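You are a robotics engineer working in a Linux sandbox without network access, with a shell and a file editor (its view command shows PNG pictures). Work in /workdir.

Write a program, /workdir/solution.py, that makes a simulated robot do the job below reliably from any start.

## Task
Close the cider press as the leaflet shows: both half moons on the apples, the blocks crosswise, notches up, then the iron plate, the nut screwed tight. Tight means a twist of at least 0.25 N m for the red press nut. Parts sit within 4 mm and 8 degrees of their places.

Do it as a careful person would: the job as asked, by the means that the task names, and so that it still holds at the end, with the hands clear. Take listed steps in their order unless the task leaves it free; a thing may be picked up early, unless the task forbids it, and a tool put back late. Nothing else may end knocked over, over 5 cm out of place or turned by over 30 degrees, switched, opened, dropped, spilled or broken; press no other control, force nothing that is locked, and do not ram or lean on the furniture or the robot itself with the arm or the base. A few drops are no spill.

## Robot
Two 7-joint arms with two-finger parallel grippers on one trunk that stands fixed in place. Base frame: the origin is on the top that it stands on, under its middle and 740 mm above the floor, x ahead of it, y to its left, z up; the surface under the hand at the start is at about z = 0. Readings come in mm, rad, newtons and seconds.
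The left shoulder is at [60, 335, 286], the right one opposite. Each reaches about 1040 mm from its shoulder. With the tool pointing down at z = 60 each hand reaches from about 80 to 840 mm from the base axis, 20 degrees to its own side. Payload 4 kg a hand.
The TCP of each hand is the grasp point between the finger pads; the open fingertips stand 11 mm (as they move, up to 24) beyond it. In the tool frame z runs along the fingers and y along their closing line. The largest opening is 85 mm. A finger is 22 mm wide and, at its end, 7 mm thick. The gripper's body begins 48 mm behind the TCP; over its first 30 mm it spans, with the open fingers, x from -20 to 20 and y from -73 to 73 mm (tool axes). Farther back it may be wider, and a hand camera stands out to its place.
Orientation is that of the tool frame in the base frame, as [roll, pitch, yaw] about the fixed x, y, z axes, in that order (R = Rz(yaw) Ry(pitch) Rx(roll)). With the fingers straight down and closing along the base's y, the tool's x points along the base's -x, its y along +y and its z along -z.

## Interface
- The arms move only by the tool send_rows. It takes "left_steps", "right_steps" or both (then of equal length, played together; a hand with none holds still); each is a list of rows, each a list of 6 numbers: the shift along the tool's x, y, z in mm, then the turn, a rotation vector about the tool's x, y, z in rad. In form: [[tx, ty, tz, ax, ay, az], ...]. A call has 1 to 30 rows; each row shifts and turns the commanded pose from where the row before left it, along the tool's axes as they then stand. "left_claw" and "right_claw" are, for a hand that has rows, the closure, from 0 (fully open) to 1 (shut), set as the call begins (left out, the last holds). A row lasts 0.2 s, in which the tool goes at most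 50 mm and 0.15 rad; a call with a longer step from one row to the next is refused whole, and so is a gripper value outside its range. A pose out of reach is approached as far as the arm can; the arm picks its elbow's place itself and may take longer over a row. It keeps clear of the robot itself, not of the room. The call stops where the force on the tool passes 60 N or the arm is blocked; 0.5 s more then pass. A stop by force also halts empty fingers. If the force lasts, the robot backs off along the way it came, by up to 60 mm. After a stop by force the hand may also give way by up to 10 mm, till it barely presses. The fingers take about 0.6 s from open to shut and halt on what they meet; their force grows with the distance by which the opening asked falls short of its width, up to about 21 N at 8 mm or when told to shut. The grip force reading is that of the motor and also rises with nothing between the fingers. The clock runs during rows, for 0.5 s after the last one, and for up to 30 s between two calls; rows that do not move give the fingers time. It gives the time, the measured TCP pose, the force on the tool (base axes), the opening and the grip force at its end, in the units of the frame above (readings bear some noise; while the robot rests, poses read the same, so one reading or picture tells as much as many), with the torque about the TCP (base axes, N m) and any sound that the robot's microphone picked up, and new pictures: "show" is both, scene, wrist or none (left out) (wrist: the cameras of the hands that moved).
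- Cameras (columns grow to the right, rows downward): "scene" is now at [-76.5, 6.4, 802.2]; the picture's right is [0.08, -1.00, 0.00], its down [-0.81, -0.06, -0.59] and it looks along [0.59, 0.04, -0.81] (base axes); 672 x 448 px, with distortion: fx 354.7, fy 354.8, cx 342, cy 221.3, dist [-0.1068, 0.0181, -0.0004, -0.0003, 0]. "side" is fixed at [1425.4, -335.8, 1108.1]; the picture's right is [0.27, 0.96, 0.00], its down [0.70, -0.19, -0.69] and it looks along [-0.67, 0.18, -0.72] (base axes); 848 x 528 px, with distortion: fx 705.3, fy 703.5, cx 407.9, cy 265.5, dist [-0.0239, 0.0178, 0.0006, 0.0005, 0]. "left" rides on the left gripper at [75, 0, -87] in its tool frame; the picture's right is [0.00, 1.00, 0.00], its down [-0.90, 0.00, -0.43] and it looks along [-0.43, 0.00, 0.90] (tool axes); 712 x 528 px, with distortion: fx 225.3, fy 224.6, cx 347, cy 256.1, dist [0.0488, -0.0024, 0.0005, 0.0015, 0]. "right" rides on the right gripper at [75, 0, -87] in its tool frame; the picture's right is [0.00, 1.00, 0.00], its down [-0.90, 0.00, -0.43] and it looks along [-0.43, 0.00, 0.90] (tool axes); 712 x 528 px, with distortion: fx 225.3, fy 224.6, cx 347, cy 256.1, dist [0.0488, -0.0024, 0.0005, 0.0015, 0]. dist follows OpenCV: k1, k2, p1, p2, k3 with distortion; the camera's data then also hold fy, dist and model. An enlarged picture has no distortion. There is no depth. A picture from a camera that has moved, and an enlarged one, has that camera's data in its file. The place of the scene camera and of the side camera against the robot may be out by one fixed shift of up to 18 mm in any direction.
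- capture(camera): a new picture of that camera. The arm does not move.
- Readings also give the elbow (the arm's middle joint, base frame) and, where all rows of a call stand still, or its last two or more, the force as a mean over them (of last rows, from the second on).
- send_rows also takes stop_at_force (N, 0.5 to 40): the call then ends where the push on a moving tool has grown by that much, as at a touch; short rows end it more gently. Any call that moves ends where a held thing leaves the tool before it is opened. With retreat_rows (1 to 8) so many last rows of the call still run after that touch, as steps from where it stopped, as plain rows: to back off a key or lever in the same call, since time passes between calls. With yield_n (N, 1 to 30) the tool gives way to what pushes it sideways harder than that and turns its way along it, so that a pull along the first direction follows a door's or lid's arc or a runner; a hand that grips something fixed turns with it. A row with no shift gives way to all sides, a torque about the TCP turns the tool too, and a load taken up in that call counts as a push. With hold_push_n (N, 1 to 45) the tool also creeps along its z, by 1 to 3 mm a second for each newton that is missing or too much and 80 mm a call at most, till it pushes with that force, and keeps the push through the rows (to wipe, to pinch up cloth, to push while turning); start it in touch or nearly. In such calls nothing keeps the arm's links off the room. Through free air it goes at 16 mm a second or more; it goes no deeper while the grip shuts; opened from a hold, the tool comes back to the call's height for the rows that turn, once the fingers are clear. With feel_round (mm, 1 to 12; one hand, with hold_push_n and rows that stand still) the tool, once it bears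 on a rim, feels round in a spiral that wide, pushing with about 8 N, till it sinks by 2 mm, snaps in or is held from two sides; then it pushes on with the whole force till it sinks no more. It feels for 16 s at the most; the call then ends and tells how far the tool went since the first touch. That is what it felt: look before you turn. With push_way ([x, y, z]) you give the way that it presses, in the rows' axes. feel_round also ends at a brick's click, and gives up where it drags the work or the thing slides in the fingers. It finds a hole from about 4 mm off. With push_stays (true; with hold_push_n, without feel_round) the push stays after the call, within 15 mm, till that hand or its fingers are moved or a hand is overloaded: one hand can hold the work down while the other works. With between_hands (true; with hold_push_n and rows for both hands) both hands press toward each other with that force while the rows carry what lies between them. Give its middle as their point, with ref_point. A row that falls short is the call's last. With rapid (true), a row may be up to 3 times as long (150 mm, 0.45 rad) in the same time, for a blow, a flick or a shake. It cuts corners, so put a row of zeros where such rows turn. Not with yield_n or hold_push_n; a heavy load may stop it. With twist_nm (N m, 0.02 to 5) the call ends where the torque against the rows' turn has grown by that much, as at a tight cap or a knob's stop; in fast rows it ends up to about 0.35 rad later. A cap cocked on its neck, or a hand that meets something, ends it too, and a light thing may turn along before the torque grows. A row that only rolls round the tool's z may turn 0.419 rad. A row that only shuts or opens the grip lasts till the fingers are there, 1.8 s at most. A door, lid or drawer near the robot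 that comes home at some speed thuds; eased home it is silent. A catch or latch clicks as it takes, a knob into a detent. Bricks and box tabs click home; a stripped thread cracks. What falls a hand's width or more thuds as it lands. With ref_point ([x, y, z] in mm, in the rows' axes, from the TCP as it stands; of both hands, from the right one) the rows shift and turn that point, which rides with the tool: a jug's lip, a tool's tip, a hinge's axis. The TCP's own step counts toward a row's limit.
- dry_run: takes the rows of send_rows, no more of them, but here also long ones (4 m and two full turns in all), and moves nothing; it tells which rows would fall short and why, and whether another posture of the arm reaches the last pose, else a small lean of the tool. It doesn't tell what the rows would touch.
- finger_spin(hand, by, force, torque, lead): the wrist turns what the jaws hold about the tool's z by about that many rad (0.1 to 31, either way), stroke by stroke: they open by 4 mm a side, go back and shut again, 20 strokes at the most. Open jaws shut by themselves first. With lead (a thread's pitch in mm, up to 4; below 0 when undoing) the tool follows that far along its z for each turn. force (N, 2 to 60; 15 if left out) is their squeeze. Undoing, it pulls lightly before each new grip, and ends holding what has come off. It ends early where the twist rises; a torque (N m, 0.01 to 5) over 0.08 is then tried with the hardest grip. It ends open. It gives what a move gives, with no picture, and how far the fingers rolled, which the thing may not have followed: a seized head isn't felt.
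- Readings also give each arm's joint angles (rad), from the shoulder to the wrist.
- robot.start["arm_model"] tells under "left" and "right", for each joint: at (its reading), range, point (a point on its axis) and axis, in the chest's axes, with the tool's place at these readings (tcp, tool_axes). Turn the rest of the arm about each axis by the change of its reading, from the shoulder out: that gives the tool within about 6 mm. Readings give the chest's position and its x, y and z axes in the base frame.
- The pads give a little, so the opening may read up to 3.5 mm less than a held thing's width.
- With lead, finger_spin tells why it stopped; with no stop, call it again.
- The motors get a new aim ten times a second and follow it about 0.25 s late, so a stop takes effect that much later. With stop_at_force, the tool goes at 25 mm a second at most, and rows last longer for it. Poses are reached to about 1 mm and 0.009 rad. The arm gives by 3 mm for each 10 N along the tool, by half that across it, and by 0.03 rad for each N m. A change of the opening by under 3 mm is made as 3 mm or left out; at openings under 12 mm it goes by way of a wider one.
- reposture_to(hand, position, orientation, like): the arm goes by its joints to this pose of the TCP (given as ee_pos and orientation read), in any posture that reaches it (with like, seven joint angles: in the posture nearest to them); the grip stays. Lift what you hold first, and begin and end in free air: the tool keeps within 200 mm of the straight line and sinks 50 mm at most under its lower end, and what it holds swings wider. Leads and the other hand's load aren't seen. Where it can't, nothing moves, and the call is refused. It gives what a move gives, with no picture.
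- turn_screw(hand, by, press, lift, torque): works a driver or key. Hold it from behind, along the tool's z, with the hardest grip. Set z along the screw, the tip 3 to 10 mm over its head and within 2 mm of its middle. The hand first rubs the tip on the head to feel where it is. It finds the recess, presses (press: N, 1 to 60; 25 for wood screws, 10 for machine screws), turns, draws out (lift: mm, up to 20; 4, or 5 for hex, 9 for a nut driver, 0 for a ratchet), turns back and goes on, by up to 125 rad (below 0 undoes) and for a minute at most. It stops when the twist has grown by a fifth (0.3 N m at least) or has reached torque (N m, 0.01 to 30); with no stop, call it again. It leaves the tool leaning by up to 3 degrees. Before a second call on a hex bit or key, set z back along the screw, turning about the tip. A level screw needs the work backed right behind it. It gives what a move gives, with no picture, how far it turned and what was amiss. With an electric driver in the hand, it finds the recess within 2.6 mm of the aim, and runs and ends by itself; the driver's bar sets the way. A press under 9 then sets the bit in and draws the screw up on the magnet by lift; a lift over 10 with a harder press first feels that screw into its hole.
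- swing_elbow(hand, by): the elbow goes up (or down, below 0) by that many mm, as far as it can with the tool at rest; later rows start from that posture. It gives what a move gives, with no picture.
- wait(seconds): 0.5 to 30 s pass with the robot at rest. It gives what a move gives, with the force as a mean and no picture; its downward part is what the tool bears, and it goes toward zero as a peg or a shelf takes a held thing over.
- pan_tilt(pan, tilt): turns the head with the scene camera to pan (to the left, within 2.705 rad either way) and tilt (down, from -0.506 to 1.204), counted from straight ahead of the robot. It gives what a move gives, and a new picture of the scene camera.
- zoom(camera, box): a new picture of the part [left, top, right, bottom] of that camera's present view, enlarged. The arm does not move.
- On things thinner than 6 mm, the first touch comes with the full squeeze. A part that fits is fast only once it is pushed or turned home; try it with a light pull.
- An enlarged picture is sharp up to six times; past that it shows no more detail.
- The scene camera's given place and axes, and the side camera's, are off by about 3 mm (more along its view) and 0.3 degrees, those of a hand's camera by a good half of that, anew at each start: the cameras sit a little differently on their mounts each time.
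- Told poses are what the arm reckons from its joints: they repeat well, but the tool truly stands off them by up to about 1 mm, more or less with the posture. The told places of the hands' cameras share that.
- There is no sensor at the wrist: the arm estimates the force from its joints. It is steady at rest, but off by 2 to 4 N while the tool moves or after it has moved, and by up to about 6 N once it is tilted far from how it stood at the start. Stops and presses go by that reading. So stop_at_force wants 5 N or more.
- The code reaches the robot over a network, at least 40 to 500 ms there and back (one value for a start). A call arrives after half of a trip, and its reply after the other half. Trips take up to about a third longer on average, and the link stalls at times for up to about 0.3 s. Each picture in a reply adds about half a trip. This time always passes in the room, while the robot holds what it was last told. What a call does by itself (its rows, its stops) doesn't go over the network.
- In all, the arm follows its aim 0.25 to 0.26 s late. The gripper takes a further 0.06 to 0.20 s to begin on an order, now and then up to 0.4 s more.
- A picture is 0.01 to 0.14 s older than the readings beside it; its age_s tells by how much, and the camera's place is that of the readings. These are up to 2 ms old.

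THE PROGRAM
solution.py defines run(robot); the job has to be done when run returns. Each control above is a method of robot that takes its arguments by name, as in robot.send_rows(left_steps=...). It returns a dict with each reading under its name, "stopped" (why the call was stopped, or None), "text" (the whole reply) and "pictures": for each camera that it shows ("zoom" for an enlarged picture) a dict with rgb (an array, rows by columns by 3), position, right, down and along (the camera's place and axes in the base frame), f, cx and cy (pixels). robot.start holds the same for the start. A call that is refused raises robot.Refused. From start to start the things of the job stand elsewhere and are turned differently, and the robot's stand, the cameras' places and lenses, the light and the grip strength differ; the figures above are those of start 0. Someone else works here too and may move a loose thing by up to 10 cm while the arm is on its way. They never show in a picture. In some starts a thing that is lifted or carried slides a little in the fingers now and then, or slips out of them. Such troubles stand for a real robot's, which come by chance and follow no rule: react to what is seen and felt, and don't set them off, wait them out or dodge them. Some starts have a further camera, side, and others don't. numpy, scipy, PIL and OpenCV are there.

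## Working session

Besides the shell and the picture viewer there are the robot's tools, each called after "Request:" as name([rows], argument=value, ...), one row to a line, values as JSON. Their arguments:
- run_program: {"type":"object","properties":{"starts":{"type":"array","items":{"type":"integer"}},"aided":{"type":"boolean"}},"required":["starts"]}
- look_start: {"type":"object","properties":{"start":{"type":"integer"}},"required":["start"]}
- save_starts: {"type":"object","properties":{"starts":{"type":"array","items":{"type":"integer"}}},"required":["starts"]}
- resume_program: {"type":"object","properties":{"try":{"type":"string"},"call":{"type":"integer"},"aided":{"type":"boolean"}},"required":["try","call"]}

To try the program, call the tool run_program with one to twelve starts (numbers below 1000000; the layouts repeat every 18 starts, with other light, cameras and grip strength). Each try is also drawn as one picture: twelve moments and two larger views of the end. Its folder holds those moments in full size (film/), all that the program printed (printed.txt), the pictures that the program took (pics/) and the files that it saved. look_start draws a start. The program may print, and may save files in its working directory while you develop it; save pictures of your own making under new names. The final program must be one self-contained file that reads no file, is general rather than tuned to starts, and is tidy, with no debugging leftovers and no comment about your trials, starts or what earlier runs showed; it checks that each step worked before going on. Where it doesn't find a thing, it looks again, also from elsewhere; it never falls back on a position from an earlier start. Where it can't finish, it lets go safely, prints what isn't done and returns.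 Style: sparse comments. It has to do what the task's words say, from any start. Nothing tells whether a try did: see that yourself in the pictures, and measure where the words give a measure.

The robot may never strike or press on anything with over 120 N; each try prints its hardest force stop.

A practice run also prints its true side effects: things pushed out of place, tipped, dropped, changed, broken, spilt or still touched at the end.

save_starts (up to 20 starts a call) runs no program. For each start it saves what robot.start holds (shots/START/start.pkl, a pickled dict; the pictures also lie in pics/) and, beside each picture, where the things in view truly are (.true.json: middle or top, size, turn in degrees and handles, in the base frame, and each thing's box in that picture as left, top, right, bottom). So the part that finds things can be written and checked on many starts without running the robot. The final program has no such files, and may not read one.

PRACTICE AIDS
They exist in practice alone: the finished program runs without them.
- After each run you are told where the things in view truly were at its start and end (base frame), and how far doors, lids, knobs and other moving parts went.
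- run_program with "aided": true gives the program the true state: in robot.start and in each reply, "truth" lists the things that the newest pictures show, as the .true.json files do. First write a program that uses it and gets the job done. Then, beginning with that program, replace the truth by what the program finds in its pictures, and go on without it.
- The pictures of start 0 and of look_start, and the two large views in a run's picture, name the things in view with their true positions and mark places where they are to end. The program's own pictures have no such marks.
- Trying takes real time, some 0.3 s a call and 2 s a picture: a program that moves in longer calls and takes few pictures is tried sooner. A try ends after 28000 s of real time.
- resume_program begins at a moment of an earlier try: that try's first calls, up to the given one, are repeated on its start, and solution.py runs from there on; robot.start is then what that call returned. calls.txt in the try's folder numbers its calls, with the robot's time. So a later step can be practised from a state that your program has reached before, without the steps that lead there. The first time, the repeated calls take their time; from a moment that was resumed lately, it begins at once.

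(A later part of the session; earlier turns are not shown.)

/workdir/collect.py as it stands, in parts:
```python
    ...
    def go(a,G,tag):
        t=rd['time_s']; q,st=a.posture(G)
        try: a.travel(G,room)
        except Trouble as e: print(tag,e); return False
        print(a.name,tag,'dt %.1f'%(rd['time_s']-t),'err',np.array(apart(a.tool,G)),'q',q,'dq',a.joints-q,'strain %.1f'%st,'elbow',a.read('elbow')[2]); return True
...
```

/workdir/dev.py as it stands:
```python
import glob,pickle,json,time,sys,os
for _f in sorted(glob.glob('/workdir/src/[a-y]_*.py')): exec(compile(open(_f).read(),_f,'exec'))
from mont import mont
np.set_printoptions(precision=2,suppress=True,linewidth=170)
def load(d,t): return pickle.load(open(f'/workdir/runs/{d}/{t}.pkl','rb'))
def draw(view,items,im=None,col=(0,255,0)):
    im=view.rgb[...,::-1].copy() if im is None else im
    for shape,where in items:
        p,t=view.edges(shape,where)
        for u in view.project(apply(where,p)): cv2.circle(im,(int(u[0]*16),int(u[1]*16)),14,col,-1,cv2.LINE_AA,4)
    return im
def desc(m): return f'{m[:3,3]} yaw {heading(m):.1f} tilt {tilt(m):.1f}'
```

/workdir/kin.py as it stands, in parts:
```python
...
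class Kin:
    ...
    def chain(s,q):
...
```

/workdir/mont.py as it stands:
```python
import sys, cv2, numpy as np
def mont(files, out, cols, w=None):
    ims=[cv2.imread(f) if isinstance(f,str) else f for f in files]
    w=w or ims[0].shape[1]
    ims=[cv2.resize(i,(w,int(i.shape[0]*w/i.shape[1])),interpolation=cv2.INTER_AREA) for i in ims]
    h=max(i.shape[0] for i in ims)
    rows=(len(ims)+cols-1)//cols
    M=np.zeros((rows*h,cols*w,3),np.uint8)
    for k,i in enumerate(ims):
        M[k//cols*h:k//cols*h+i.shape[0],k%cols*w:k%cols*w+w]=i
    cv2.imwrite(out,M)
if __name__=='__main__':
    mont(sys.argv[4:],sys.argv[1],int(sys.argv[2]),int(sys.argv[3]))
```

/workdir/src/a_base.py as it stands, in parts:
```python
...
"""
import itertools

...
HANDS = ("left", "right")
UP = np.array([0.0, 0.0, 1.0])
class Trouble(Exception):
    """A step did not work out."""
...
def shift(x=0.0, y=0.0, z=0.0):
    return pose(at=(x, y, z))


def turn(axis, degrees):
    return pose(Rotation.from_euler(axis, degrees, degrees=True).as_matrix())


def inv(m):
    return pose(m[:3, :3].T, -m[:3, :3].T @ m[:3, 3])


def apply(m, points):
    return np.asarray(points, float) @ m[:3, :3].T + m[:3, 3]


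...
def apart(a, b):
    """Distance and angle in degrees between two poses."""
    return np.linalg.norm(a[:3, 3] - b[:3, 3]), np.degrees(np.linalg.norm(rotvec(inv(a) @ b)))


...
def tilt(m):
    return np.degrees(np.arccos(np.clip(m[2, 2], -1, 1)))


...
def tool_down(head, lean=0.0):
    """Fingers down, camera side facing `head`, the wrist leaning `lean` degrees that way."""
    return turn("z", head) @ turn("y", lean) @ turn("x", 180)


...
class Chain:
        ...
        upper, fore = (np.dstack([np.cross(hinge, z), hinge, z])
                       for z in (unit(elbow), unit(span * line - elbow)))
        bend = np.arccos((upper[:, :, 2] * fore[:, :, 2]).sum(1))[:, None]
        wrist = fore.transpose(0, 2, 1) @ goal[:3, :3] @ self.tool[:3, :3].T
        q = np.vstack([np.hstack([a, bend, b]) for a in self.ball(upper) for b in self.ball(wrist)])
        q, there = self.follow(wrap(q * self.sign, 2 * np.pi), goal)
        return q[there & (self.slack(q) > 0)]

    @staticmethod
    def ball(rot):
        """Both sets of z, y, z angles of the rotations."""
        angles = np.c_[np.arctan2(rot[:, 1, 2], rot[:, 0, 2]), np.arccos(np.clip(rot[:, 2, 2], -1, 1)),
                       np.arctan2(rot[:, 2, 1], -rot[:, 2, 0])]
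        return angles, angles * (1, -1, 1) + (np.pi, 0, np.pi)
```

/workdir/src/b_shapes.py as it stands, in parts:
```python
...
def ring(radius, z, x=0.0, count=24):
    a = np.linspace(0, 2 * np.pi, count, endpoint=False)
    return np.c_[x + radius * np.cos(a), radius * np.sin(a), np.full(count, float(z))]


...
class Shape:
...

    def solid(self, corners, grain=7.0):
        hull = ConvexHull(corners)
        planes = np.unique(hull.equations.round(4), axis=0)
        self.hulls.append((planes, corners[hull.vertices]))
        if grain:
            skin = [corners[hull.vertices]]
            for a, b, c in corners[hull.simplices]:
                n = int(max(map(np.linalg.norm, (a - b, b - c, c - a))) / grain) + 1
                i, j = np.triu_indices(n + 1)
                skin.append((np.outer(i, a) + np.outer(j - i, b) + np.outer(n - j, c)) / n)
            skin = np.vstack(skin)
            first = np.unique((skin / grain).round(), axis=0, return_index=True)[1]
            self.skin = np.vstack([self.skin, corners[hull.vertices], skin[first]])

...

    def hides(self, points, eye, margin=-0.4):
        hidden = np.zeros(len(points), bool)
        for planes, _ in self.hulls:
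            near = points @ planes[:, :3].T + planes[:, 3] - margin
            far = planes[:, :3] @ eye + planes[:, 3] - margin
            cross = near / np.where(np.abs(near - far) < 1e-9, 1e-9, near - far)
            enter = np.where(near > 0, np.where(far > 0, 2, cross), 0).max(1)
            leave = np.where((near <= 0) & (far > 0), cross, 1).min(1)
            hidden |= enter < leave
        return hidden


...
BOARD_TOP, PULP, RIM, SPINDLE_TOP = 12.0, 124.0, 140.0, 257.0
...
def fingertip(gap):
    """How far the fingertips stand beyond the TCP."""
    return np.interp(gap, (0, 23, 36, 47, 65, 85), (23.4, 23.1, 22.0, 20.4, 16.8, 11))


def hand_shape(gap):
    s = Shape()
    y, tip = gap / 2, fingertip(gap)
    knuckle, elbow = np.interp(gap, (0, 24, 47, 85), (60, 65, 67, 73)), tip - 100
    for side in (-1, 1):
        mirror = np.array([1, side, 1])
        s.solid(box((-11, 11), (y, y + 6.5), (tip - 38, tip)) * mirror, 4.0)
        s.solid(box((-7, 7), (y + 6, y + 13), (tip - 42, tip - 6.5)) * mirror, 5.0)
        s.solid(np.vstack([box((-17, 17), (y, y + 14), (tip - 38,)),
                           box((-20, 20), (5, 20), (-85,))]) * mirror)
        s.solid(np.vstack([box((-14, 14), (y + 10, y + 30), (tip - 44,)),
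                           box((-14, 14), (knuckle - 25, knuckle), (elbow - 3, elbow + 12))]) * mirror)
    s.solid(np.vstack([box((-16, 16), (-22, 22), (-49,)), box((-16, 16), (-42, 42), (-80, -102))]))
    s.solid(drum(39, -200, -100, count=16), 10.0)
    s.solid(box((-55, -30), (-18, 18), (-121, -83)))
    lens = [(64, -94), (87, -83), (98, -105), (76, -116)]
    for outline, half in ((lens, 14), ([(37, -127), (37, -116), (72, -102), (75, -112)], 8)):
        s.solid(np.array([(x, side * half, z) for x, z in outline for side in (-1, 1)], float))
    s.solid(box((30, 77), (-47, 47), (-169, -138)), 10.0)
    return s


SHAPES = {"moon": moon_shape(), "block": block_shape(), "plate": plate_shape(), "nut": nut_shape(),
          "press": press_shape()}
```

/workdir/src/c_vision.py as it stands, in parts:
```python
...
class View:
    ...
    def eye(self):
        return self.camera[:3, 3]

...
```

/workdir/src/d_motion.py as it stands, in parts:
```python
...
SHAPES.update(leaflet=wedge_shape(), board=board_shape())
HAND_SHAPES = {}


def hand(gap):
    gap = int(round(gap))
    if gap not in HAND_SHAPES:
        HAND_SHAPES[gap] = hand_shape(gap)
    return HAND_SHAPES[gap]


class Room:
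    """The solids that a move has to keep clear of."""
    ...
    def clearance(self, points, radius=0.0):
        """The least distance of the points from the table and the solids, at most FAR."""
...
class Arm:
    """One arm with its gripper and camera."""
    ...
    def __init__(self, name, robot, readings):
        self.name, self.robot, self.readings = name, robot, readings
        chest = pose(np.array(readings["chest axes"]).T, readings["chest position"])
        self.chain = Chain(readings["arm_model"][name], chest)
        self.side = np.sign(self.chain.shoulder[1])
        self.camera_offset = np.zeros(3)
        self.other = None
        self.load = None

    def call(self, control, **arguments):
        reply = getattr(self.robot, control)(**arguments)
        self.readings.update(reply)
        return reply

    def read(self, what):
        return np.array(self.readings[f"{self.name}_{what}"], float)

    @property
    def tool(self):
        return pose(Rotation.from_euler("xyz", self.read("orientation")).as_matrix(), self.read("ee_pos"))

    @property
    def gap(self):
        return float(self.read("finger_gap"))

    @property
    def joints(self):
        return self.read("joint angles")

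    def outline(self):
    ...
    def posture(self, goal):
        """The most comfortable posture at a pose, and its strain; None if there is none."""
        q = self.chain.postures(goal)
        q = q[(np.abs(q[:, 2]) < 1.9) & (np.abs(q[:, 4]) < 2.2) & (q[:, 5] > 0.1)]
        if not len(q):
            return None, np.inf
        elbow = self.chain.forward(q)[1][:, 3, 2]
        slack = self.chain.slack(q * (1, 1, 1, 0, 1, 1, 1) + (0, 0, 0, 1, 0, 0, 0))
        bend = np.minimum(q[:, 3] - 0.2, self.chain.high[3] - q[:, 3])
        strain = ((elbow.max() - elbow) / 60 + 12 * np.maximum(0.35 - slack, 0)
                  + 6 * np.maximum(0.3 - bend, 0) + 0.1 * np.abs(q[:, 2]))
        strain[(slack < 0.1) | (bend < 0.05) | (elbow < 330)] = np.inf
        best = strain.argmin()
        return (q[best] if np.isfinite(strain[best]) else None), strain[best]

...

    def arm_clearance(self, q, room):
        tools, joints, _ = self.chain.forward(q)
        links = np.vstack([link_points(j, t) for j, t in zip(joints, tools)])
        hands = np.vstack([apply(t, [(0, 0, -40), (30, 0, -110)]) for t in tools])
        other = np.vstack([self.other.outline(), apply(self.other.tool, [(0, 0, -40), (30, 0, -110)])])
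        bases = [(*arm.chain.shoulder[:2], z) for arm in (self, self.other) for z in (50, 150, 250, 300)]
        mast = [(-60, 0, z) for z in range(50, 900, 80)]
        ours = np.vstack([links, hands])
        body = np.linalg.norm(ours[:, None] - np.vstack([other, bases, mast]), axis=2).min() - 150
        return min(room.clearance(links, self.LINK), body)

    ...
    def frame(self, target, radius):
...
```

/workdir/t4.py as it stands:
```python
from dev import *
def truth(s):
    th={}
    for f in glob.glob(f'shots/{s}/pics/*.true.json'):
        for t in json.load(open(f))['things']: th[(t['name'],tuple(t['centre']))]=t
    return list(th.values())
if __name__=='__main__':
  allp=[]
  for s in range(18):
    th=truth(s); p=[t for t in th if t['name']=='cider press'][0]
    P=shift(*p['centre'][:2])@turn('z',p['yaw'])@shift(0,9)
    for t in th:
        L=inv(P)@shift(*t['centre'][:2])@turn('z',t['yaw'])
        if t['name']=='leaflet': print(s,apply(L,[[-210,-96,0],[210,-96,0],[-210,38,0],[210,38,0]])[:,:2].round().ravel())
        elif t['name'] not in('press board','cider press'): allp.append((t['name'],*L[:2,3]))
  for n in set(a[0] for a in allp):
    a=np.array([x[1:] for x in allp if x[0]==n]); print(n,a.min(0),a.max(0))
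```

```bash
cd /workdir && python3 - <<'E'
import re
s=open('src/b_shapes.py').read()
s=s.replace('''    def hides(self, points, eye, margin=-0.4):''','''    def contains(self, points):
        return np.any([(points @ planes[:, :3].T + planes[:, 3]).max(1) < 0 for planes, _ in self.hulls], axis=0)

    def hides(self, points, eye, margin=-0.4):''')
open('src/b_shapes.py','w').write(s)
s=open('src/d_motion.py').read()
s=s.replace("+ 6 * np.maximum(0.3 - bend, 0) + 0.1 * np.abs(q[:, 2]))","+ 6 * np.maximum(0.3 - bend, 0) + 0.1 * np.abs(q[:, 2]) + 2 * np.maximum(0.15 - q[:, 1], 0))")
open('src/d_motion.py','w').write(s)
E
cat > src/e_plan.py <<'E'
# ---------------------------------------------------------------- planning grips

class Part:
    def __init__(self, kind, where):
        self.kind, self.shape, self.where = kind, SHAPES[kind], where

    @property
    def body(self):
        return self.shape, self.where

    @property
    def middle(self):
        return apply(self.where, self.shape.middle)


class Grip:
    """A way to hold a part: the tool's pose in the part's frame."""

    PAD = np.array(list(itertools.product(range(-10, 11, 2), (1,), range(-37, 0, 2))), float)

    def __init__(self, kind, tool, width):
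        self.kind, self.tool, self.width = kind, tool, width
        shape = SHAPES[kind]
        pads = (self.PAD * (1, side * (width / 2 - 1.5), 1) + fingertip(width) * UP for side in (-1, 1))
        self.area = 4 * np.all([shape.contains(apply(tool, pad)) for pad in pads], axis=0).sum()
        lever = apply(tool, fingertip(width) * UP) - shape.middle
        self.cost = 250 / max(self.area, 1) + np.linalg.norm(lever[:2]) / 80


def pinch(kind, frame, x, z, lean, width):
    """The grip with the lower corner of the fingertips at the height z of the frame."""
    tip = shift(x, 0, z + 11 * abs(np.sin(np.radians(lean))))
    return Grip(kind, frame @ tip @ tool_down(0, lean) @ shift(z=-fingertip(width)), width)


def all_grips():
    block = [(x, z, lean) for x in (-41, -35) for z in (3, 0, -3.5, -7) for lean in range(-60, 16, 15)]
    block += [(0, -6, lean) for lean in range(-60, 31, 15)]
    grips = [pinch("block", turn("x", roll) @ turn("z", end), *how, 24)
             for roll in (0, 90, 180, 270) for end in (0, 180) for how in block]
    grips += [pinch("moon", shift(y=37) @ turn("z", head), x, 15, lean, 24)
              for head in (-90, 90) for x in (-4, 0, 4) for lean in range(-50, 31, 10)]
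    grips += [pinch("plate", turn("z", head), 0, 11, lean, 36) for head in range(0, 360, 30) for lean in (0, -15, -30)]
    grips += [pinch("nut", turn("z", head), 0, 6, lean, 36) for head in (0, 180) for lean in (0, -12, 12)]
    return [g for g in grips if g.area > 90]


GRIPS = all_grips()
SPINS = {"moon": (0,), "block": (0, 180), "plate": range(0, 360, 30), "nut": range(0, 360, 30)}
BACK = 75.0


def off_plumb(tool):
    return 180 - tilt(tool)


class Transfer:
    """One arm takes a part with one grip and puts it at the target."""

    def __init__(self, cost, arm, part, grip, opening, target):
        self.cost, self.arm, self.part, self.grip, self.opening, self.target = cost, arm, part, grip, opening, target


class Planner:
    """Chooses arm, part and grip among the fixed bodies and the loose parts as they lie now."""

    def __init__(self, arms, fixed, loose):
        self.arms, self.fixed, self.loose = arms, fixed, loose
        self.rooms, self.costs = {}, {}

    def room(self, without):
        if without not in self.rooms:
            self.rooms[without] = Room(self.fixed + [p.body for p in self.loose if p is not without])
        return self.rooms[without]

    def strain(self, arm, tools, room):
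        """The worst strain of the arm at these poses."""
        worst = 0.0
        for tool in tools:
            key = arm.name, tool.round(1).tobytes()
            if key not in self.costs:
                self.costs[key] = arm.posture(tool)
            q, strain = self.costs[key]
            if q is None or arm.arm_clearance(q[None], room, parked=True) < 10:
                return np.inf
            worst = max(worst, strain)
        return worst

    def taking(self, arm, part, where, grip):
        """The cost of taking a part that lies at `where`, and how wide to open for it."""
        tool, room = where @ grip.tool, self.room(part)
        if not arm.spans(tool) or room.clearance(apply(tool, hand(grip.width).skin)) < 2:
            return np.inf, None
        for play, cost in ((24, 0), (16, 0.4), (9, 1.2)):
            skin = hand(grip.width + play).skin
            clear = room.clearance(np.vstack([apply(tool, skin - back * UP) for back in (0, 15, 40, BACK)]))
            if clear > 2.5:
                cost += self.strain(arm, (tool, tool @ shift(z=-BACK), shift(z=40) @ tool), room)
                return cost + 0.2 * max(5 - clear, 0), grip.width + play
        return np.inf, None

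    def leaving(self, arm, part, target, grip):
        """The cost of leaving a part at the target, and how far above it the fingers have to let go."""
        tool, room = target @ grip.tool, self.room(part)
        if arm.spans(tool):
            skin = np.vstack([apply(tool, hand(grip.width + play).skin - back * UP)
                              for play, back in ((0, 0), (8, 0), (8, 25))])
            for drop in np.arange(0.5, 7.6 if part.kind == "block" else 2.6, 0.5):
                clear = room.clearance(skin + drop * UP)
                if clear > 1.3:
                    return 0.3 * drop + self.strain(arm, (tool, shift(z=70) @ tool), room), drop
                if clear < -8:
                    break
        return np.inf, None

    def transfer(self, places, targets, limit=np.inf, steepest=62):
        """The best way to bring one of the parts, each lying at its place, to one of the targets."""
        options = []
        for (part, where), grip in itertools.product(places, GRIPS):
            if grip.kind == part.kind and off_plumb(where @ grip.tool) < steepest:
                for k, target in enumerate(targets):
                    leans = np.array([off_plumb(m @ grip.tool) for m in (where, target)])
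                    if leans[1] < steepest:
                        options.append((grip.cost + ((leans / 35) ** 2).sum(), part, where, grip, k))
        best, taken, left = None, {}, {}
        for (cost, part, where, grip, k), arm in itertools.product(sorted(options, key=lambda o: o[0]), self.arms):
            if cost > limit - 0.25:
                break
            if (arm, part, grip) not in taken:
                taken[arm, part, grip] = self.taking(arm, part, where, grip)
            extra, opening = taken[arm, part, grip]
            cost += extra + 0.3 * arm.parked
            if cost < limit - 0.25:
                if (arm, part.kind, grip, k) not in left:
                    left[arm, part.kind, grip, k] = self.leaving(arm, part, targets[k], grip)[0]
                cost += left[arm, part.kind, grip, k]
                if cost < limit:
                    best, limit = Transfer(cost, arm, part, grip, opening, targets[k]), cost
        return best

    def spots(self, part, press):
        """Free places on the board, the best first."""
        room, options = self.room(part), []
        for x, y in itertools.product(range(-275, 276, 25), range(-145, 56, 25)):
            at = apply(press, (x, y, BOARD_TOP))
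            free = min(room.clearance(at + ring(radius, 31, count=16)) for radius in (40, 75))
            free = min([free] + [np.linalg.norm(apply(p.where, p.shape.skin) - at, axis=1).min() - 70
                                 for p in self.loose if p is not part] + [np.hypot(x, y) - 185])
            if free > 0:
                comfort = min(abs(np.linalg.norm((at - arm.chain.shoulder)[:2]) - 500) for arm in self.arms)
                options.append((comfort / 60 - free / 10 + np.linalg.norm(at - part.middle) / 200, at))
        chosen = []
        for _, at in sorted(options, key=lambda o: o[0]):
            if all(np.linalg.norm(at - other) > 70 for other in chosen):
                chosen.append(at)
        return chosen[:5]

    def rests(self, part, spot, standing=False):
        """Poses in which the part can rest at a spot."""
        lie = turn("y", 90) if standing else np.eye(4)
        poses = []
        for yaw, way in itertools.product(range(0, 360, 30), (lie, inv(lie))[:1 + standing]):
            rest = turn("z", yaw) @ way @ shift(*-part.shape.middle)
            poses.append(shift(*spot - apply(rest, part.shape.skin)[:, 2].min() * UP) @ rest)
        return poses

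    def stopover(self, part, press, targets, limit=np.inf):
        """The best way to lay a part down so that a second grip gets it to one of the targets."""
        best = None
        standing = part.kind == "block" and tilt(part.where) > 50 and abs(part.where[2, 0]) < 0.7
        for spot in self.spots(part, press):
            rests = self.rests(part, spot, standing)
            for _ in range(4):
                first = self.transfer([(part, part.where)], rests, limit - 1.5)
                if first is None:
                    break
                rests = [rest for rest in rests if rest is not first.target]
                place = [(part, first.target)]
                second = self.transfer(place, targets, limit - first.cost)
                if second is None and standing:
                    second = self.transfer(place, self.rests(part, spot), limit - first.cost - 4)
                    first.cost += 4
                if second is not None:
                    first.cost += second.cost
                    best, limit = first, first.cost
            if best is not None:
                break
        return best

    def choose(self, kind, seats, press):
        """The next transfer toward one of the seats, and whether it ends there."""
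        parts = [p for p in self.loose if p.kind == kind]
        targets = [seat @ turn("z", spin) for seat in seats for spin in SPINS[kind]]
        direct = self.transfer([(p, p.where) for p in parts], targets)
        best = direct
        if direct is None or direct.cost > 8:
            for part in parts:
                best = self.stopover(part, press, targets, best.cost if best else np.inf) or best
        if best is None:
            raise Trouble(f"no grip brings a {kind} to its place")
        return best, best is direct


def layers():
    """The kind of part and the seats of each layer, in the frame of the press."""
    moons = [turn("z", side) @ shift(z=PULP) for side in (0, 180)]
    blocks = [[turn("z", 90 * k + side) @ shift(26, 0, PULP + 24 + 20 * k) @ turn("z", 90) for side in (0, 180)]
              for k in range(3)]
    return [("moon", moons), *(("block", pair) for pair in blocks),
            ("plate", [shift(z=PULP + 76)]), ("nut", [shift(z=SPINDLE_TOP - 5)])]


E
python3 - <<'E'
s=open('/workdir/src/b_shapes.py').read()
s=s.replace('''    def solid(self, corners, grain=7.0):''','''    @property
    def middle(self):
        return (self.skin.min(0) + self.skin.max(0)) / 2

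    def solid(self, corners, grain=7.0):''')
s=s.replace("    @property\n    def middle","    @functools.cached_property\n    def middle")
open('/workdir/src/b_shapes.py','w').write(s)
s=open('/workdir/src/a_base.py').read()
s=s.replace("import itertools","import functools\nimport itertools")
open('/workdir/src/a_base.py','w').write(s)
s=open('/workdir/src/d_motion.py').read()
s=s.replace('''HAND_SHAPES = {}


def hand(gap):
    gap = int(round(gap))
    if gap not in HAND_SHAPES:
        HAND_SHAPES[gap] = hand_shape(gap)
    return HAND_SHAPES[gap]
''','''

def hand(gap):
    return hand_shape(int(round(gap)))
''')
s=s.replace('''    def arm_clearance(self, q, room):''','''    def spans(self, goal):
        wrist = goal[:3, 3] - self.chain.hand * goal[:3, 2]
        return 260 < np.linalg.norm(wrist - self.chain.shoulder) < self.chain.upper + self.chain.fore - 4

    def arm_clearance(self, q, room, parked=False):''')
s=s.replace('''        body = np.linalg.norm(ours[:, None] - np.vstack([other, bases, mast]), axis=2).min() - 150''','''        theirs = np.vstack([bases, mast] if parked else [bases, mast, other])
        body = np.linalg.norm(ours[:, None] - theirs, axis=2).min() - 150''')
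s=s.replace("        self.load = None\n","        self.load = None\n        self.parked = False\n")
open('/workdir/src/d_motion.py','w').write(s)
s=open('/workdir/src/b_shapes.py').read()
s=s.replace("def hand_shape(gap):","@functools.lru_cache(None)\ndef hand_shape(gap):")
open('/workdir/src/b_shapes.py','w').write(s)
E
cat > truthlib.py <<'E'
KINDS={'half moon plate':'moon','oak block':'block','iron pressure plate':'plate','red press nut':'nut'}
def true_press(th):
    p=[t for t in th if t['name']=='cider press'][0]
    return shift(*p['centre'][:2])@turn('z',p['yaw'])@shift(0,9)
def true_guesses(t):
    k=KINDS[t['name']]; out=[]
    for R in ([np.eye(4)] if not t['tilt'] else [turn('z',a)@turn('x',t['tilt'])@turn('z',-a) for a in range(0,360,90 if t['tilt']>40 else 30)]):
        out.append(shift(*t['centre'])@turn('z',t['yaw'])@R@shift(*-SHAPES[k].middle))
    return k,out
def true_parts(th):
    P=true_press(th); room=Room([(SHAPES['board'],P)]); parts=[]
    for t in th:
        if t['name'] in KINDS:
            k,g=true_guesses(t)
            def bad(m):
                p=apply(m,SHAPES[k].skin); return abs(room.clearance(p))+0.3*abs(p[:,2].max()-t['foot_top_z'][1])
            parts.append(Part(k,min(g,key=bad)))
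    return P,parts
E
cat > tmp/p1.py <<'E'
from dev import *
from t4 import truth
exec(open('truthlib.py').read())
print(len(GRIPS),[(k,sum(g.kind==k for g in GRIPS)) for k in SPINS])
for s in map(int,sys.argv[1:]):
    st=pickle.load(open(f'shots/{s}/start.pkl','rb'))
    arms=[Arm(h,None,st) for h in HANDS]; arms[0].other,arms[1].other=arms[1],arms[0]
    P,loose=true_parts(truth(s)); fixed=[(SHAPES[k],P) for k in('press','board','leaflet')]
    out=[]; t0=time.time()
    for kind,seats in layers():
        seats=[P@x for x in seats]
        while seats and any(p.kind==kind for p in loose):
            try: tr,direct=Planner(arms,fixed,loose).choose(kind,seats,P)
            except Trouble as e: out.append('FAIL '+kind+str([p.middle for p in loose if p.kind==kind])); break
            out.append(f"{kind[0]}{tr.arm.name[0].upper()}{'' if direct else '*'} {tr.cost:.1f} {off_plumb(tr.part.where@tr.grip.tool):.0f}/{off_plumb(tr.target@tr.grip.tool):.0f} a{tr.grip.area} o{tr.opening-tr.grip.width}")
            tr.part.where=tr.target
            if direct:
                seats=[x for x in seats if apart(x,tr.target)[0]>1 or kind=='moon' and apart(x,tr.target)[1]>1]; loose.remove(tr.part); fixed=fixed+[tr.part.body]
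    print(s,'%.0fs'%(time.time()-t0),' | '.join(out),flush=True)
E
(./py tmp/p1.py 0 1 2 3 4 5 6 7 8 > tmp/o1 2>&1 & ./py tmp/p1.py 9 10 11 12 13 14 15 16 17 > tmp/o2 2>&1; wait); cat tmp/o1 tmp/o2
```

```text
436 [('moon', 54), ('block', 340), ('plate', 36), ('nut', 6)]
0 17s mL 0.9 0/0 a352 o24 | mL 1.0 0/0 a352 o24 | bL 3.9 0/0 a136 o24 | bR 3.9 0/0 a136 o24 | bR 1.3 0/0 a332 o24 | bR 1.3 0/0 a332 o24 | bR 1.3 0/0 a332 o24 | bR 1.8 0/0 a356 o24 | pL 1.3 0/0 a224 o24 | FAIL nut[array([309., 284.,  18.])]
1 12s mL 0.9 0/0 a352 o24 | mL 0.9 0/0 a352 o24 | bR 3.9 0/0 a136 o24 | bR 3.9 0/0 a136 o24 | bR 1.3 0/0 a332 o24 | bR 1.6 2/15 a316 o24 | bR 1.7 15/15 a316 o24 | bR 2.1 15/15 a300 o24 | pR 1.3 0/0 a224 o24 | nR 1.1 0/0 a252 o24
2 18s mL 0.9 0/0 a352 o24 | mL 1.2 0/0 a352 o24 | bR 3.9 0/0 a136 o24 | bL 3.9 0/0 a136 o24 | bR 1.3 0/0 a332 o24 | bL 1.3 0/0 a332 o24 | bL 1.3 0/0 a332 o24 | bL 2.4 26/15 a316 o24 | pL 1.3 0/0 a224 o24 | nL 1.4 18/0 a252 o24
3 14s mL 0.9 0/0 a352 o24 | mL 0.9 0/0 a352 o24 | bR 3.9 0/0 a136 o24 | bR 3.9 0/0 a136 o24 | bR 1.3 0/0 a332 o24 | bR 1.3 0/0 a332 o24 | bR 1.3 0/0 a332 o24 | bL 1.7 15/15 a316 o24 | pR 1.3 0/0 a224 o24 | nR 1.1 0/0 a252 o24
4 11s mL 0.9 0/0 a352 o24 | mL 1.2 19/0 a352 o24 | bR 3.9 0/0 a136 o24 | bR 3.9 0/0 a136 o24 | bR 1.3 0/0 a332 o24 | bR 1.4 0/0 a332 o24 | bR 1.7 15/15 a316 o24 | bL 7.7 52/60 a248 o24 | pR 1.3 0/0 a224 o24 | FAIL nut[array([253., 156.,  18.])]
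5 17s mL 0.9 0/0 a352 o24 | mL 1.2 0/0 a352 o24 | bR 3.9 0/0 a136 o24 | bL 3.9 0/0 a136 o24 | bL 1.4 0/0 a332 o24 | bL 1.3 0/0 a332 o24 | bL 1.6 15/0 a332 o24 | bL 2.1 3/15 a316 o24 | pL 1.3 0/0 a224 o24 | nL 1.2 0/0 a252 o24
6 11s mL 0.9 0/0 a352 o24 | mL 0.9 0/0 a352 o24 | bR 3.9 0/0 a136 o24 | bR 3.9 0/0 a136 o24 | bR 1.3 0/0 a332 o24 | bL 1.7 15/15 a316 o24 | bR 1.7 15/15 a316 o24 | FAIL block[array([ 882., -164.,   12.])] | pR 1.3 0/0 a224 o24 | nR 1.8 17/12 a212 o24
7 17s mL 0.9 0/0 a352 o24 | mL 1.2 0/0 a352 o24 | bL 3.9 0/0 a136 o24 | bL 3.9 0/0 a136 o24 | bR 1.3 0/0 a332 o24 | bR 1.3 0/0 a332 o24 | bR 1.3 0/0 a332 o24 | bL 2.7 26/30 a288 o24 | pR 1.3 0/0 a224 o24 | nR 1.1 0/0 a252 o24
8 18s mL 0.9 0/0 a352 o24 | mL 1.0 0/0 a352 o24 | bR 3.9 0/0 a136 o24 | bR 3.9 0/0 a136 o24 | bL 1.3 0/0 a332 o24 | bL 1.3 0/0 a332 o24 | bL 1.3 0/0 a332 o24 | bR 1.6 13/0 a356 o24 | pL 1.3 0/0 a224 o24 | nL 1.1 0/0 a252 o24
436 [('moon', 54), ('block', 340), ('plate', 36), ('nut', 6)]
9 18s mL 0.9 0/0 a352 o24 | mL 1.4 0/0 a352 o24 | bR 3.9 0/0 a136 o24 | bL 3.9 0/0 a136 o24 | bL 1.3 0/0 a332 o24 | bL 1.3 0/0 a332 o24 | bL 1.3 0/0 a332 o24 | bL 1.3 0/0 a332 o24 | pL 1.3 0/0 a224 o24 | nL 1.1 0/0 a252 o24
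10 18s mL 0.9 0/0 a352 o24 | mL 1.1 0/0 a352 o24 | bR 3.9 0/0 a136 o24 | bR 3.9 0/0 a136 o24 | bL 1.3 0/0 a332 o24 | bL 1.4 0/0 a332 o24 | bL 1.3 0/0 a332 o24 | bR* 10.6 45/45 a172 o24 | bR 5.3 45/45 a252 o24 | pL 1.3 0/0 a224 o24 | nL 1.1 0/0 a252 o24
11 12s mL 0.9 0/0 a352 o24 | mL 0.9 0/0 a352 o24 | bR 3.9 0/0 a136 o24 | bR 3.9 0/0 a136 o24 | bR 1.3 0/0 a332 o24 | bR 1.3 0/0 a332 o24 | bR 1.7 15/15 a316 o24 | bL 2.2 15/15 a300 o24 | pR 1.3 0/0 a224 o24 | nR 1.2 5/0 a252 o24
12 10s mL 0.9 0/0 a352 o24 | mL 0.9 0/0 a352 o24 | bR 3.9 0/0 a136 o24 | bR 3.9 0/0 a136 o24 | bR 1.4 0/0 a332 o24 | bR 2.0 15/15 a316 o24 | bL 2.9 30/30 a288 o24 | bL* 10.7 45/45 a208 o16 | bR 5.2 60/30 a288 o24 | pR 1.3 0/0 a224 o24 | nR 1.2 0/0 a252 o24
13 14s mL 0.9 0/0 a352 o24 | mL 1.4 0/0 a352 o24 | bL 3.9 0/0 a136 o24 | bL 3.9 0/0 a136 o24 | bL 1.3 0/0 a332 o24 | bL 1.4 0/0 a332 o24 | bL 1.3 0/0 a332 o24 | bL 1.3 0/0 a332 o24 | pL 1.3 0/0 a224 o24 | nL 1.1 0/0 a252 o24
14 16s mL 0.9 0/0 a352 o24 | mL 0.9 0/0 a352 o24 | bL 3.9 0/0 a136 o24 | bR 3.9 0/0 a136 o24 | bR 1.3 0/0 a332 o24 | bR 1.3 0/0 a332 o24 | bR 1.4 0/0 a332 o24 | bR 1.3 0/0 a332 o24 | pL 1.3 0/0 a224 o24 | nR 1.2 5/0 a252 o24
15 13s mL 0.9 0/0 a352 o24 | mL 0.9 0/0 a352 o24 | bR 3.9 0/0 a136 o24 | bR 3.9 0/0 a136 o24 | bR 1.3 0/0 a332 o24 | bR 1.6 4/15 a316 o24 | bR 1.7 15/15 a316 o24 | bR 1.7 15/15 a316 o24 | pR 1.4 0/0 a196 o24 | FAIL nut[array([292., 200.,  13.])]
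16 15s mL 0.9 0/0 a352 o24 | mL 0.9 0/0 a352 o24 | bL 3.9 0/0 a136 o24 | bL 3.9 0/0 a136 o24 | bR 1.3 0/0 a332 o24 | bR 1.3 0/0 a332 o24 | bL 6.0 45/45 a204 o24 | FAIL block[array([818., -95.,  12.])] | pL 1.3 0/0 a224 o24 | FAIL nut[array([176., 192.,  18.])]
17 12s mL 0.9 0/0 a352 o24 | mL 0.9 0/0 a352 o24 | bL 3.9 0/0 a136 o24 | bR 3.9 0/0 a136 o24 | bR 1.3 0/0 a332 o24 | bR 1.3 0/0 a332 o24 | bR 1.6 0/0 a356 o24 | bR 1.7 15/15 a316 o24 | pR 1.3 0/0 a224 o24 | FAIL nut[array([323., 250.,  12.])]
```

```bash
cd /workdir && cat > tmp/p2.py <<'E'
from dev import *
from t4 import truth
exec(open('truthlib.py').read())
for s,kind in ((6,'block'),(16,'block'),(4,'block'),(0,'nut'),(4,'nut'),(15,'nut'),(16,'nut'),(17,'nut')):
    st=pickle.load(open(f'shots/{s}/start.pkl','rb'))
    arms=[Arm(h,None,st) for h in HANDS]; arms[0].other,arms[1].other=arms[1],arms[0]
    P,loose=true_parts(truth(s)); fixed=[(SHAPES[k],P) for k in('press','board','leaflet')]
    part=max([p for p in loose if p.kind==kind],key=lambda p:p.middle[0])
    print(s,kind,desc(part.where),desc(inv(P)@part.where),[a.chain.shoulder for a in arms],arms[0].chain.upper+arms[0].chain.fore,arms[0].chain.hand)
    pl=Planner(arms,fixed,[part]); room=pl.room(part)
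    seen=set()
    for g in GRIPS:
        T=part.where@g.tool
        if g.kind==kind and off_plumb(T)<62:
            for a in arms:
                span=np.linalg.norm(T[:3,3]-a.chain.hand*T[:3,2]-a.chain.shoulder)
                if a.spans(T) and (span<a.chain.upper+a.chain.fore-4):
                    q,stn=a.posture(T); c=pl.taking(a,part,part.where,g)[0]
                    key=(a.name,round(off_plumb(T)),c<99)
                    if key in seen: continue
                    seen.add(key)
                    print('  ',a.name,'%.0f span %.0f strain %.1f clear %.1f %.1f cost %.1f'%(off_plumb(T),span,stn,room.clearance(apply(T,hand(g.width).skin)),room.clearance(apply(T,hand(g.width+16).skin)),c), a.arm_clearance(q[None],room,True) if q is not None else '')
E
./py tmp/p2.py
```

```text
6 block [ 882. -164.   12.] yaw 135.0 tilt 90.0 [-299.39 -238.41   12.  ] yaw 1.0 tilt 90.0 [array([ 59.99, 335.47, 285.9 ]), array([  59.88, -335.32,  285.9 ])] 735.197054717369 309.5007583241254
   left 60 span 654 strain 0.0 clear 4.0 0.8 cost inf 30.0
   right 60 span 721 strain inf clear 4.0 0.8 cost inf 
   left 45 span 697 strain 0.0 clear 4.0 1.1 cost inf 30.0
   right 45 span 727 strain 0.9 clear 4.0 1.1 cost inf -8.654663853864292
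16 block [818. -95.  12.] yaw 136.0 tilt 90.0 [-284.82 -241.11   12.  ] yaw 3.0 tilt 90.0 [array([ 60.08, 335.27, 285.7 ]), array([  59.95, -335.52,  285.7 ])] 735.1252358951494 309.49998937588487
   left 30 span 712 strain 0.0 clear 1.6 -1.0 cost inf 30.0
   right 30 span 731 strain 1.4 clear 1.6 -1.0 cost inf -10.736074586103882
   left 60 span 567 strain inf clear 4.9 0.8 cost inf 
   right 60 span 708 strain 0.0 clear 4.9 0.8 cost inf -16.349831727302103
   left 45 span 609 strain 0.0 clear 4.9 1.1 cost inf 30.0
   right 45 span 708 strain 0.0 clear 4.9 1.1 cost inf 3.6578836155727004
4 block [ 902. -195.   21.] yaw -25.4 tilt 19.0 [-345.78 -224.67   21.  ] yaw -160.4 tilt 19.0 [array([ 60.03, 335.32, 285.8 ]), array([  59.9 , -335.39,  285.8 ])] 735.119924874032 309.50007457877064
   left 52 span 696 strain 0.0 clear 11.4 11.9 cost 0.0 30.0
   right 52 span 674 strain 0.0 clear 11.4 11.9 cost 0.0 21.267069287560844
   right 38 span 726 strain 0.9 clear 11.7 12.6 cost inf -5.185479482149674
   right 52 span 698 strain 0.0 clear 7.6 9.7 cost inf 2.617654074523216
0 nut [312.04 280.96   6.8 ] yaw -163.3 tilt 21.0 [ 359.15 -192.85    6.8 ] yaw 61.7 tilt 21.0 [array([ 60.02, 335.39, 285.8 ]), array([  59.92, -335.39,  285.8 ])] 735.2448765303571 309.5000081507088
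   right 21 span 722 strain 0.3 clear 2.8 2.8 cost inf 8.809622415830916
   right 29 span 689 strain 0.0 clear 2.9 2.7 cost inf -46.43591498226084
4 nut [248.32 155.67   6.95] yaw 66.0 tilt 23.0 [364.41 -10.41   6.95] yaw -69.0 tilt 23.0 [array([ 60.03, 335.32, 285.8 ]), array([  59.9 , -335.39,  285.8 ])] 735.119924874032 309.50007457877064
   left 23 span 364 strain 0.0 clear -6.4 -9.1 cost inf 30.0
   right 23 span 595 strain 0.0 clear -6.4 -9.1 cost inf 30.0
   left 20 span 374 strain 0.0 clear -5.7 -6.0 cost inf 30.0
   right 20 span 527 strain 0.0 clear -5.7 -6.0 cost inf 30.0
   left 31 span 362 strain 0.0 clear -5.0 -8.9 cost inf 30.0
   right 31 span 660 strain 0.0 clear -5.0 -8.9 cost inf 30.0
15 nut [291.8  198.97   1.05] yaw 79.0 tilt 5.0 [362.37 -58.38   1.05] yaw -55.0 tilt 5.0 [array([ 60.08, 335.32, 285.8 ]), array([  59.97, -335.43,  285.8 ])] 735.1437527701848 309.5000767384972
   left 5 span 266 strain 1.4 clear -4.4 -3.2 cost inf 30.0
   right 5 span 613 strain 0.0 clear -4.4 -3.2 cost inf 30.0
   left 7 span 289 strain 1.0 clear -4.0 -1.5 cost inf 30.0
   right 7 span 546 strain 0.0 clear -4.0 -1.5 cost inf 30.0
   right 17 span 679 strain 0.0 clear -1.8 -2.8 cost inf 30.0
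16 nut [171.51 191.92   6.87] yaw 62.8 tilt 22.0 [365.93  36.02   6.87] yaw -70.2 tilt 22.0 [array([ 60.08, 335.27, 285.7 ]), array([  59.95, -335.52,  285.7 ])] 735.1252358951494 309.49998937588487
   left 22 span 279 strain 1.2 clear -5.5 -8.6 cost inf 30.0
   right 22 span 582 strain 0.0 clear -5.5 -8.6 cost inf 30.0
   left 19 span 291 strain 1.0 clear -5.5 -5.6 cost inf 30.0
   right 19 span 514 strain 0.0 clear -5.5 -5.6 cost inf 30.0
   left 30 span 279 strain 1.1 clear -4.5 -7.7 cost inf 30.0
   right 30 span 648 strain 0.0 clear -4.5 -7.7 cost inf 30.0
17 nut [323. 250.   0.] yaw -127.0 tilt 0.0 [ 380.42 -124.97    0.  ] yaw 98.0 tilt 0.0 [array([ 59.9 , 335.23, 285.8 ]), array([  59.88, -335.46,  285.8 ])] 735.1297377225746 309.5000088152143
   left 0 span 281 strain 1.1 clear 3.8 1.7 cost inf 30.0
   right 0 span 644 strain 0.3 clear 3.8 1.7 cost inf 30.0
   left 12 span 310 strain 0.5 clear 4.1 1.8 cost inf 30.0
   right 12 span 711 strain 0.7 clear 4.1 1.8 cost inf 30.0
```

```bash
cd /workdir && python3 - <<'E'
s=open('src/e_plan.py').read()
a=s.index("def all_grips"); b=s.index("GRIPS = all_grips")
s=s[:a]+'''def all_grips():
    block = [(x, z, lean) for x in (-41, -36) for z in (2.5, 0, -3.5, -7) for lean in range(-60, 16, 15)]
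    block += [(x, z, lean) for x in (0, 6) for z in (2.5, -6) for lean in range(-60, 1, 15)]
    grips = [pinch("block", turn("x", roll) @ turn("z", end), *how, 24)
             for roll in (0, 90, 180, 270) for end in (0, 180) for how in block]
    grips += [pinch("moon", shift(y=37) @ turn("z", head), x, 15, lean, 24)
              for head in (-90, 90) for x in (-4, 0, 4) for lean in range(-50, 31, 10)]
    grips += [pinch("plate", turn("z", head), 0, 11, lean, 36)
              for head in range(0, 360, 30) for lean in (0, -15, -30)]
    grips += [pinch("nut", turn("z", head + skew), 0, z, lean, 36)
              for head in (0, 180) for skew in (0, -22, 22) for z in (6, 10.5, 14.5) for lean in (0, -15, 15, -30)]
    return [g for g in grips if g.area > 55]


'''+s[b:]
a=s.index("    def rests("); b=s.index("def layers")
s=s[:a]+'''    @staticmethod
    def rests(part, spot, lies):
        """Poses in which the part can rest at a spot."""
        poses = [turn("z", yaw) @ lie @ shift(*-part.shape.middle) for yaw in range(0, 360, 30) for lie in lies]
        return [shift(*spot - apply(m, part.shape.skin)[:, 2].min() * UP) @ m for m in poses]

    def detour(self, part, where, spot, targets, stops, limit):
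        """The first leg of the best way to the targets that lays the part down so many times."""
        if not stops:
            return self.transfer([(part, where)], targets, limit, 5 if part.kind == "nut" else 62)
        kinds = [[np.eye(4)]]
        if part.kind == "block" and tilt(where) > 50 and abs(where[2, 0]) < 0.7:
            side = turn("x", 90 * round(np.arctan2(*where[2, 1:3]) / (np.pi / 2)))
            kinds = [[turn("y", 90), turn("y", -90)], [side]][:stops]
        best = None
        for lies in kinds:
            rests = self.rests(part, spot, lies)
            for _ in range(5 - stops):
                first = self.transfer([(part, where)], rests, limit - 2)
                if first is None:
                    break
                rests = [rest for rest in rests if rest is not first.target]
                onward = self.detour(part, first.target, spot, targets, stops - 1, limit - first.cost - 1)
                if onward is not None:
                    first.cost += onward.cost + 1
                    best, limit = first, first.cost
        return best

    def choose(self, kind, seats, press):
        """The next transfer toward one of the seats, and whether it ends there."""
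        parts = [p for p in self.loose if p.kind == kind]
        targets = [seat @ turn("z", spin) for seat in seats for spin in SPINS[kind]]
        best = direct = self.transfer([(p, p.where) for p in parts], targets, lean=5 if kind == "nut" else 62)
        for stops, rank in itertools.product((1, 2, 3), range(3)):
            if best is not None and (best is not direct or best.cost < 7 or stops > 1):
                break
            for part in parts:
                for spot in self.spots(part, press)[rank:rank + 1]:
                    best = self.detour(part, part.where, spot, targets, stops, best.cost if best else np.inf) or best
        if best is None:
            raise Trouble(f"no grip brings a {kind} to its place")
        return best, best is direct


'''+s[b:]
s=s.replace("def transfer(self, places, targets, limit=np.inf, steepest=62):","def transfer(self, places, targets, limit=np.inf, lean=62):")
s=s.replace("off_plumb(where @ grip.tool) < steepest","off_plumb(where @ grip.tool) < 62").replace("if leans[1] < steepest","if leans[1] < lean")
s=s.replace("return chosen[:5]","return chosen")
open('src/e_plan.py','w').write(s)
E
(./py tmp/p1.py 0 4 6 10 > tmp/o1 2>&1 & ./py tmp/p1.py 12 15 16 17 > tmp/o2 2>&1; wait); cat tmp/o1 tmp/o2
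```

```text
694 [('moon', 54), ('block', 532), ('plate', 36), ('nut', 72)]
0 20s mL 0.9 0/0 a352 o24 | mL 1.0 0/0 a352 o24 | bL 3.6 0/0 a180 o24 | bR 3.6 0/0 a180 o24 | bR 1.4 0/0 a332 o24 | bR 1.4 0/0 a332 o24 | bR 1.4 0/0 a332 o24 | bR 1.8 0/0 a356 o24 | pL 1.3 0/0 a224 o24 | nL* 4.9 18/30 a172 o24 | nR 1.1 0/0 a252 o24
4 14s mL 0.9 0/0 a352 o24 | mL 1.2 19/0 a352 o24 | bR 3.6 0/0 a180 o24 | bR 3.6 0/0 a180 o24 | bR 1.4 0/0 a332 o24 | bR 1.4 0/0 a332 o24 | bR 1.8 15/15 a316 o24 | bL 7.8 52/60 a236 o24 | pR 1.3 0/0 a224 o24 | nL* 5.4 14/15 a92 o24 | nR 1.1 0/0 a252 o24
6 14s mL 0.9 0/0 a352 o24 | mL 0.9 0/0 a352 o24 | bR 3.6 0/0 a180 o24 | bR 3.6 0/0 a180 o24 | bR 1.4 0/0 a332 o24 | bL 1.8 15/15 a316 o24 | bR 1.8 15/15 a316 o24 | bL* 14.8 45/45 a68 o24 | bL 6.1 45/45 a204 o24 | pR 1.3 0/0 a224 o24 | nR 1.2 5/0 a252 o24
10 22s mL 0.9 0/0 a352 o24 | mL 1.1 0/0 a352 o24 | bR 3.6 0/0 a180 o24 | bR 3.6 0/0 a180 o24 | bL 1.4 0/0 a332 o24 | bL 1.4 0/0 a332 o24 | bL 1.4 0/0 a332 o24 | bR* 11.6 45/45 a280 o16 | bR 5.3 45/45 a244 o24 | pL 1.3 0/0 a224 o24 | nL 1.1 0/0 a252 o24
694 [('moon', 54), ('block', 532), ('plate', 36), ('nut', 72)]
12 12s mL 0.9 0/0 a352 o24 | mL 0.9 0/0 a352 o24 | bR 3.6 0/0 a180 o24 | bR 3.6 0/0 a180 o24 | bR 1.4 0/0 a332 o24 | bR 2.0 15/15 a316 o24 | bL 3.0 30/30 a284 o24 | bL* 11.5 45/45 a280 o16 | bR 5.2 60/30 a284 o24 | pR 1.3 0/0 a224 o24 | nR 1.2 0/0 a252 o24
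15 14s mL 0.9 0/0 a352 o24 | mL 0.9 0/0 a352 o24 | bR 3.6 0/0 a180 o24 | bR 3.6 0/0 a180 o24 | bR 1.4 0/0 a332 o24 | bR 1.6 4/15 a316 o24 | bR 1.8 15/15 a316 o24 | bR 1.8 15/15 a316 o24 | pR 1.4 0/0 a196 o24 | nR 2.0 5/0 a140 o24
16 18s mL 0.9 0/0 a352 o24 | mL 0.9 0/0 a352 o24 | bL 3.6 0/0 a180 o24 | bL 3.6 0/0 a180 o24 | bR 1.4 0/0 a332 o24 | bR 1.4 0/0 a332 o24 | bL 5.9 45/45 a244 o24 | bL* 13.4 45/45 a84 o24 | bL 5.7 30/60 a236 o24 | pL 1.3 0/0 a224 o24 | nR* 5.3 14/15 a92 o24 | nR 1.1 0/0 a252 o24
17 15s mL 0.9 0/0 a352 o24 | mL 0.9 0/0 a352 o24 | bL 3.6 0/0 a180 o24 | bR 3.6 0/0 a180 o24 | bR 1.4 0/0 a332 o24 | bR 1.4 0/0 a332 o24 | bR 1.6 0/0 a356 o24 | bR 1.8 15/15 a316 o24 | pR 1.3 0/0 a224 o24 | nR 1.9 0/0 a196 o24
```

```bash
cd /workdir && ls src && sed -n 1,60p src/e_plan.py | head -5 && grep -n "def " src/e_plan.py && cat runs/006_start6/calls.txt | head -12 && cat runs/006_start6/printed.txt | head -20
```

```text
a_base.py
b_shapes.py
c_vision.py
d_motion.py
e_plan.py
# ---------------------------------------------------------------- planning grips

class Part:
    def __init__(self, kind, where):
        self.kind, self.shape, self.where = kind, SHAPES[kind], where
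4:    def __init__(self, kind, where):
8:    def body(self):
12:    def middle(self):
21:    def __init__(self, kind, tool, width):
30:def pinch(kind, frame, x, z, lean, width):
36:def all_grips():
55:def off_plumb(tool):
62:    def __init__(self, cost, arm, part, grip, opening, target):
69:    def __init__(self, arms, fixed, loose):
73:    def room(self, without):
78:    def strain(self, arm, tools, room):
91:    def taking(self, arm, part, where, grip):
104:    def leaving(self, arm, part, target, grip):
118:    def transfer(self, places, targets, limit=np.inf, lean=62):
143:    def spots(self, part, press):
161:    def rests(part, spot, lies):
166:    def detour(self, part, where, spot, targets, stops, limit):
188:    def choose(self, kind, seats, press):
204:def layers():
1 6.7 s send_rows
2 7.7 s send_rows
3 14.4 s send_rows
4 16.1 s send_rows
5 21.8 s send_rows
6 21.9 s zoom
7 25.9 s send_rows
8 26.0 s zoom
9 32.8 s send_rows
10 33.0 s zoom
11 34.9 s send_rows
12 35.1 s zoom
left park dt 7.7 err [0.41 0.48] q [-0.59  0.23  0.    1.3  -0.    1.62  0.6 ] dq [ 0.25  0.    0.34  0.01 -0.08  0.    0.09] strain 0.0 elbow 695.1
right park dt 8.4 err [0.91 0.25] q [-0.59  0.23  0.    1.29 -0.    1.62  0.6 ] dq [-0.06  0.01 -0.09 -0.01  0.02  0.01 -0.02] strain 0.0 elbow 694.9
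left press0 dt 5.7 err [3.26 0.58] q [ 0.78  0.6  -0.    0.87 -0.    1.66  0.01] dq [-0.02  0.01 -0.03 -0.02  0.02  0.01 -0.01] strain 0.0 elbow 628.8
left press1 dt 4.1 err [0.7  0.35] q [ 0.6   0.28  0.    1.53 -0.1   0.92  1.8 ] dq [-0.3   0.03 -0.41 -0.01  0.19 -0.01 -0.15] strain 0.0 elbow 687.0
left press2 dt 6.9 err [0.94 0.22] q [ 0.96  0.28  0.    1.53  0.08  0.92 -1.77] dq [ 0.14 -0.    0.19  0.01 -0.09 -0.    0.07] strain 0.0 elbow 691.0
left survey dt 2.1 err [0.95 0.14] q [ 0.76  0.19  0.    1.31 -0.    1.64 -1.75] dq [ 0.2  -0.    0.25  0.   -0.05  0.    0.05] strain 0.0 elbow 699.1
left park dt 5.1 err [1.22 0.42] q [-0.59  0.23  0.    1.3  -0.    1.62  0.6 ] dq [ 0.39  0.02  0.54  0.01 -0.12  0.01  0.12] strain 0.0 elbow 693.0
right press0 dt 3.3 err [1.83 0.27] q [ 0.45  0.25  0.    1.42 -0.    1.47  0.02] dq [-0.33  0.03 -0.46 -0.    0.13  0.   -0.13] strain 0.0 elbow 691.1
right press1 dt 4.2 err [0.44 0.32] q [ 0.71 -0.03  0.01  1.89  0.13  0.88 -1.87] dq [-0.38  0.01 -0.37 -0.01 -0.01 -0.    0.02] strain 0.0 elbow 705.9
right press2 dt 6.1 err [0.99 0.46] q [ 0.19 -0.02  0.01  1.88 -0.15  0.88  1.92] dq [-0.04  0.   -0.04 -0.   -0.01  0.    0.01] strain 0.0 elbow 706.9
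right survey dt 2.6 err [2.04 0.19] q [-0.01  0.59 -0.    0.75 -0.03  1.59  1.72] dq [ 0.04 -0.01  0.1   0.   -0.06  0.    0.03] strain 0.0 elbow 636.9
right park dt 5.1 err [0.24 0.15] q [-0.59  0.23  0.    1.29 -0.    1.62  0.6 ] dq [ 0.34  0.    0.47  0.01 -0.11  0.01  0.11] strain 0.0 elbow 693.8
```

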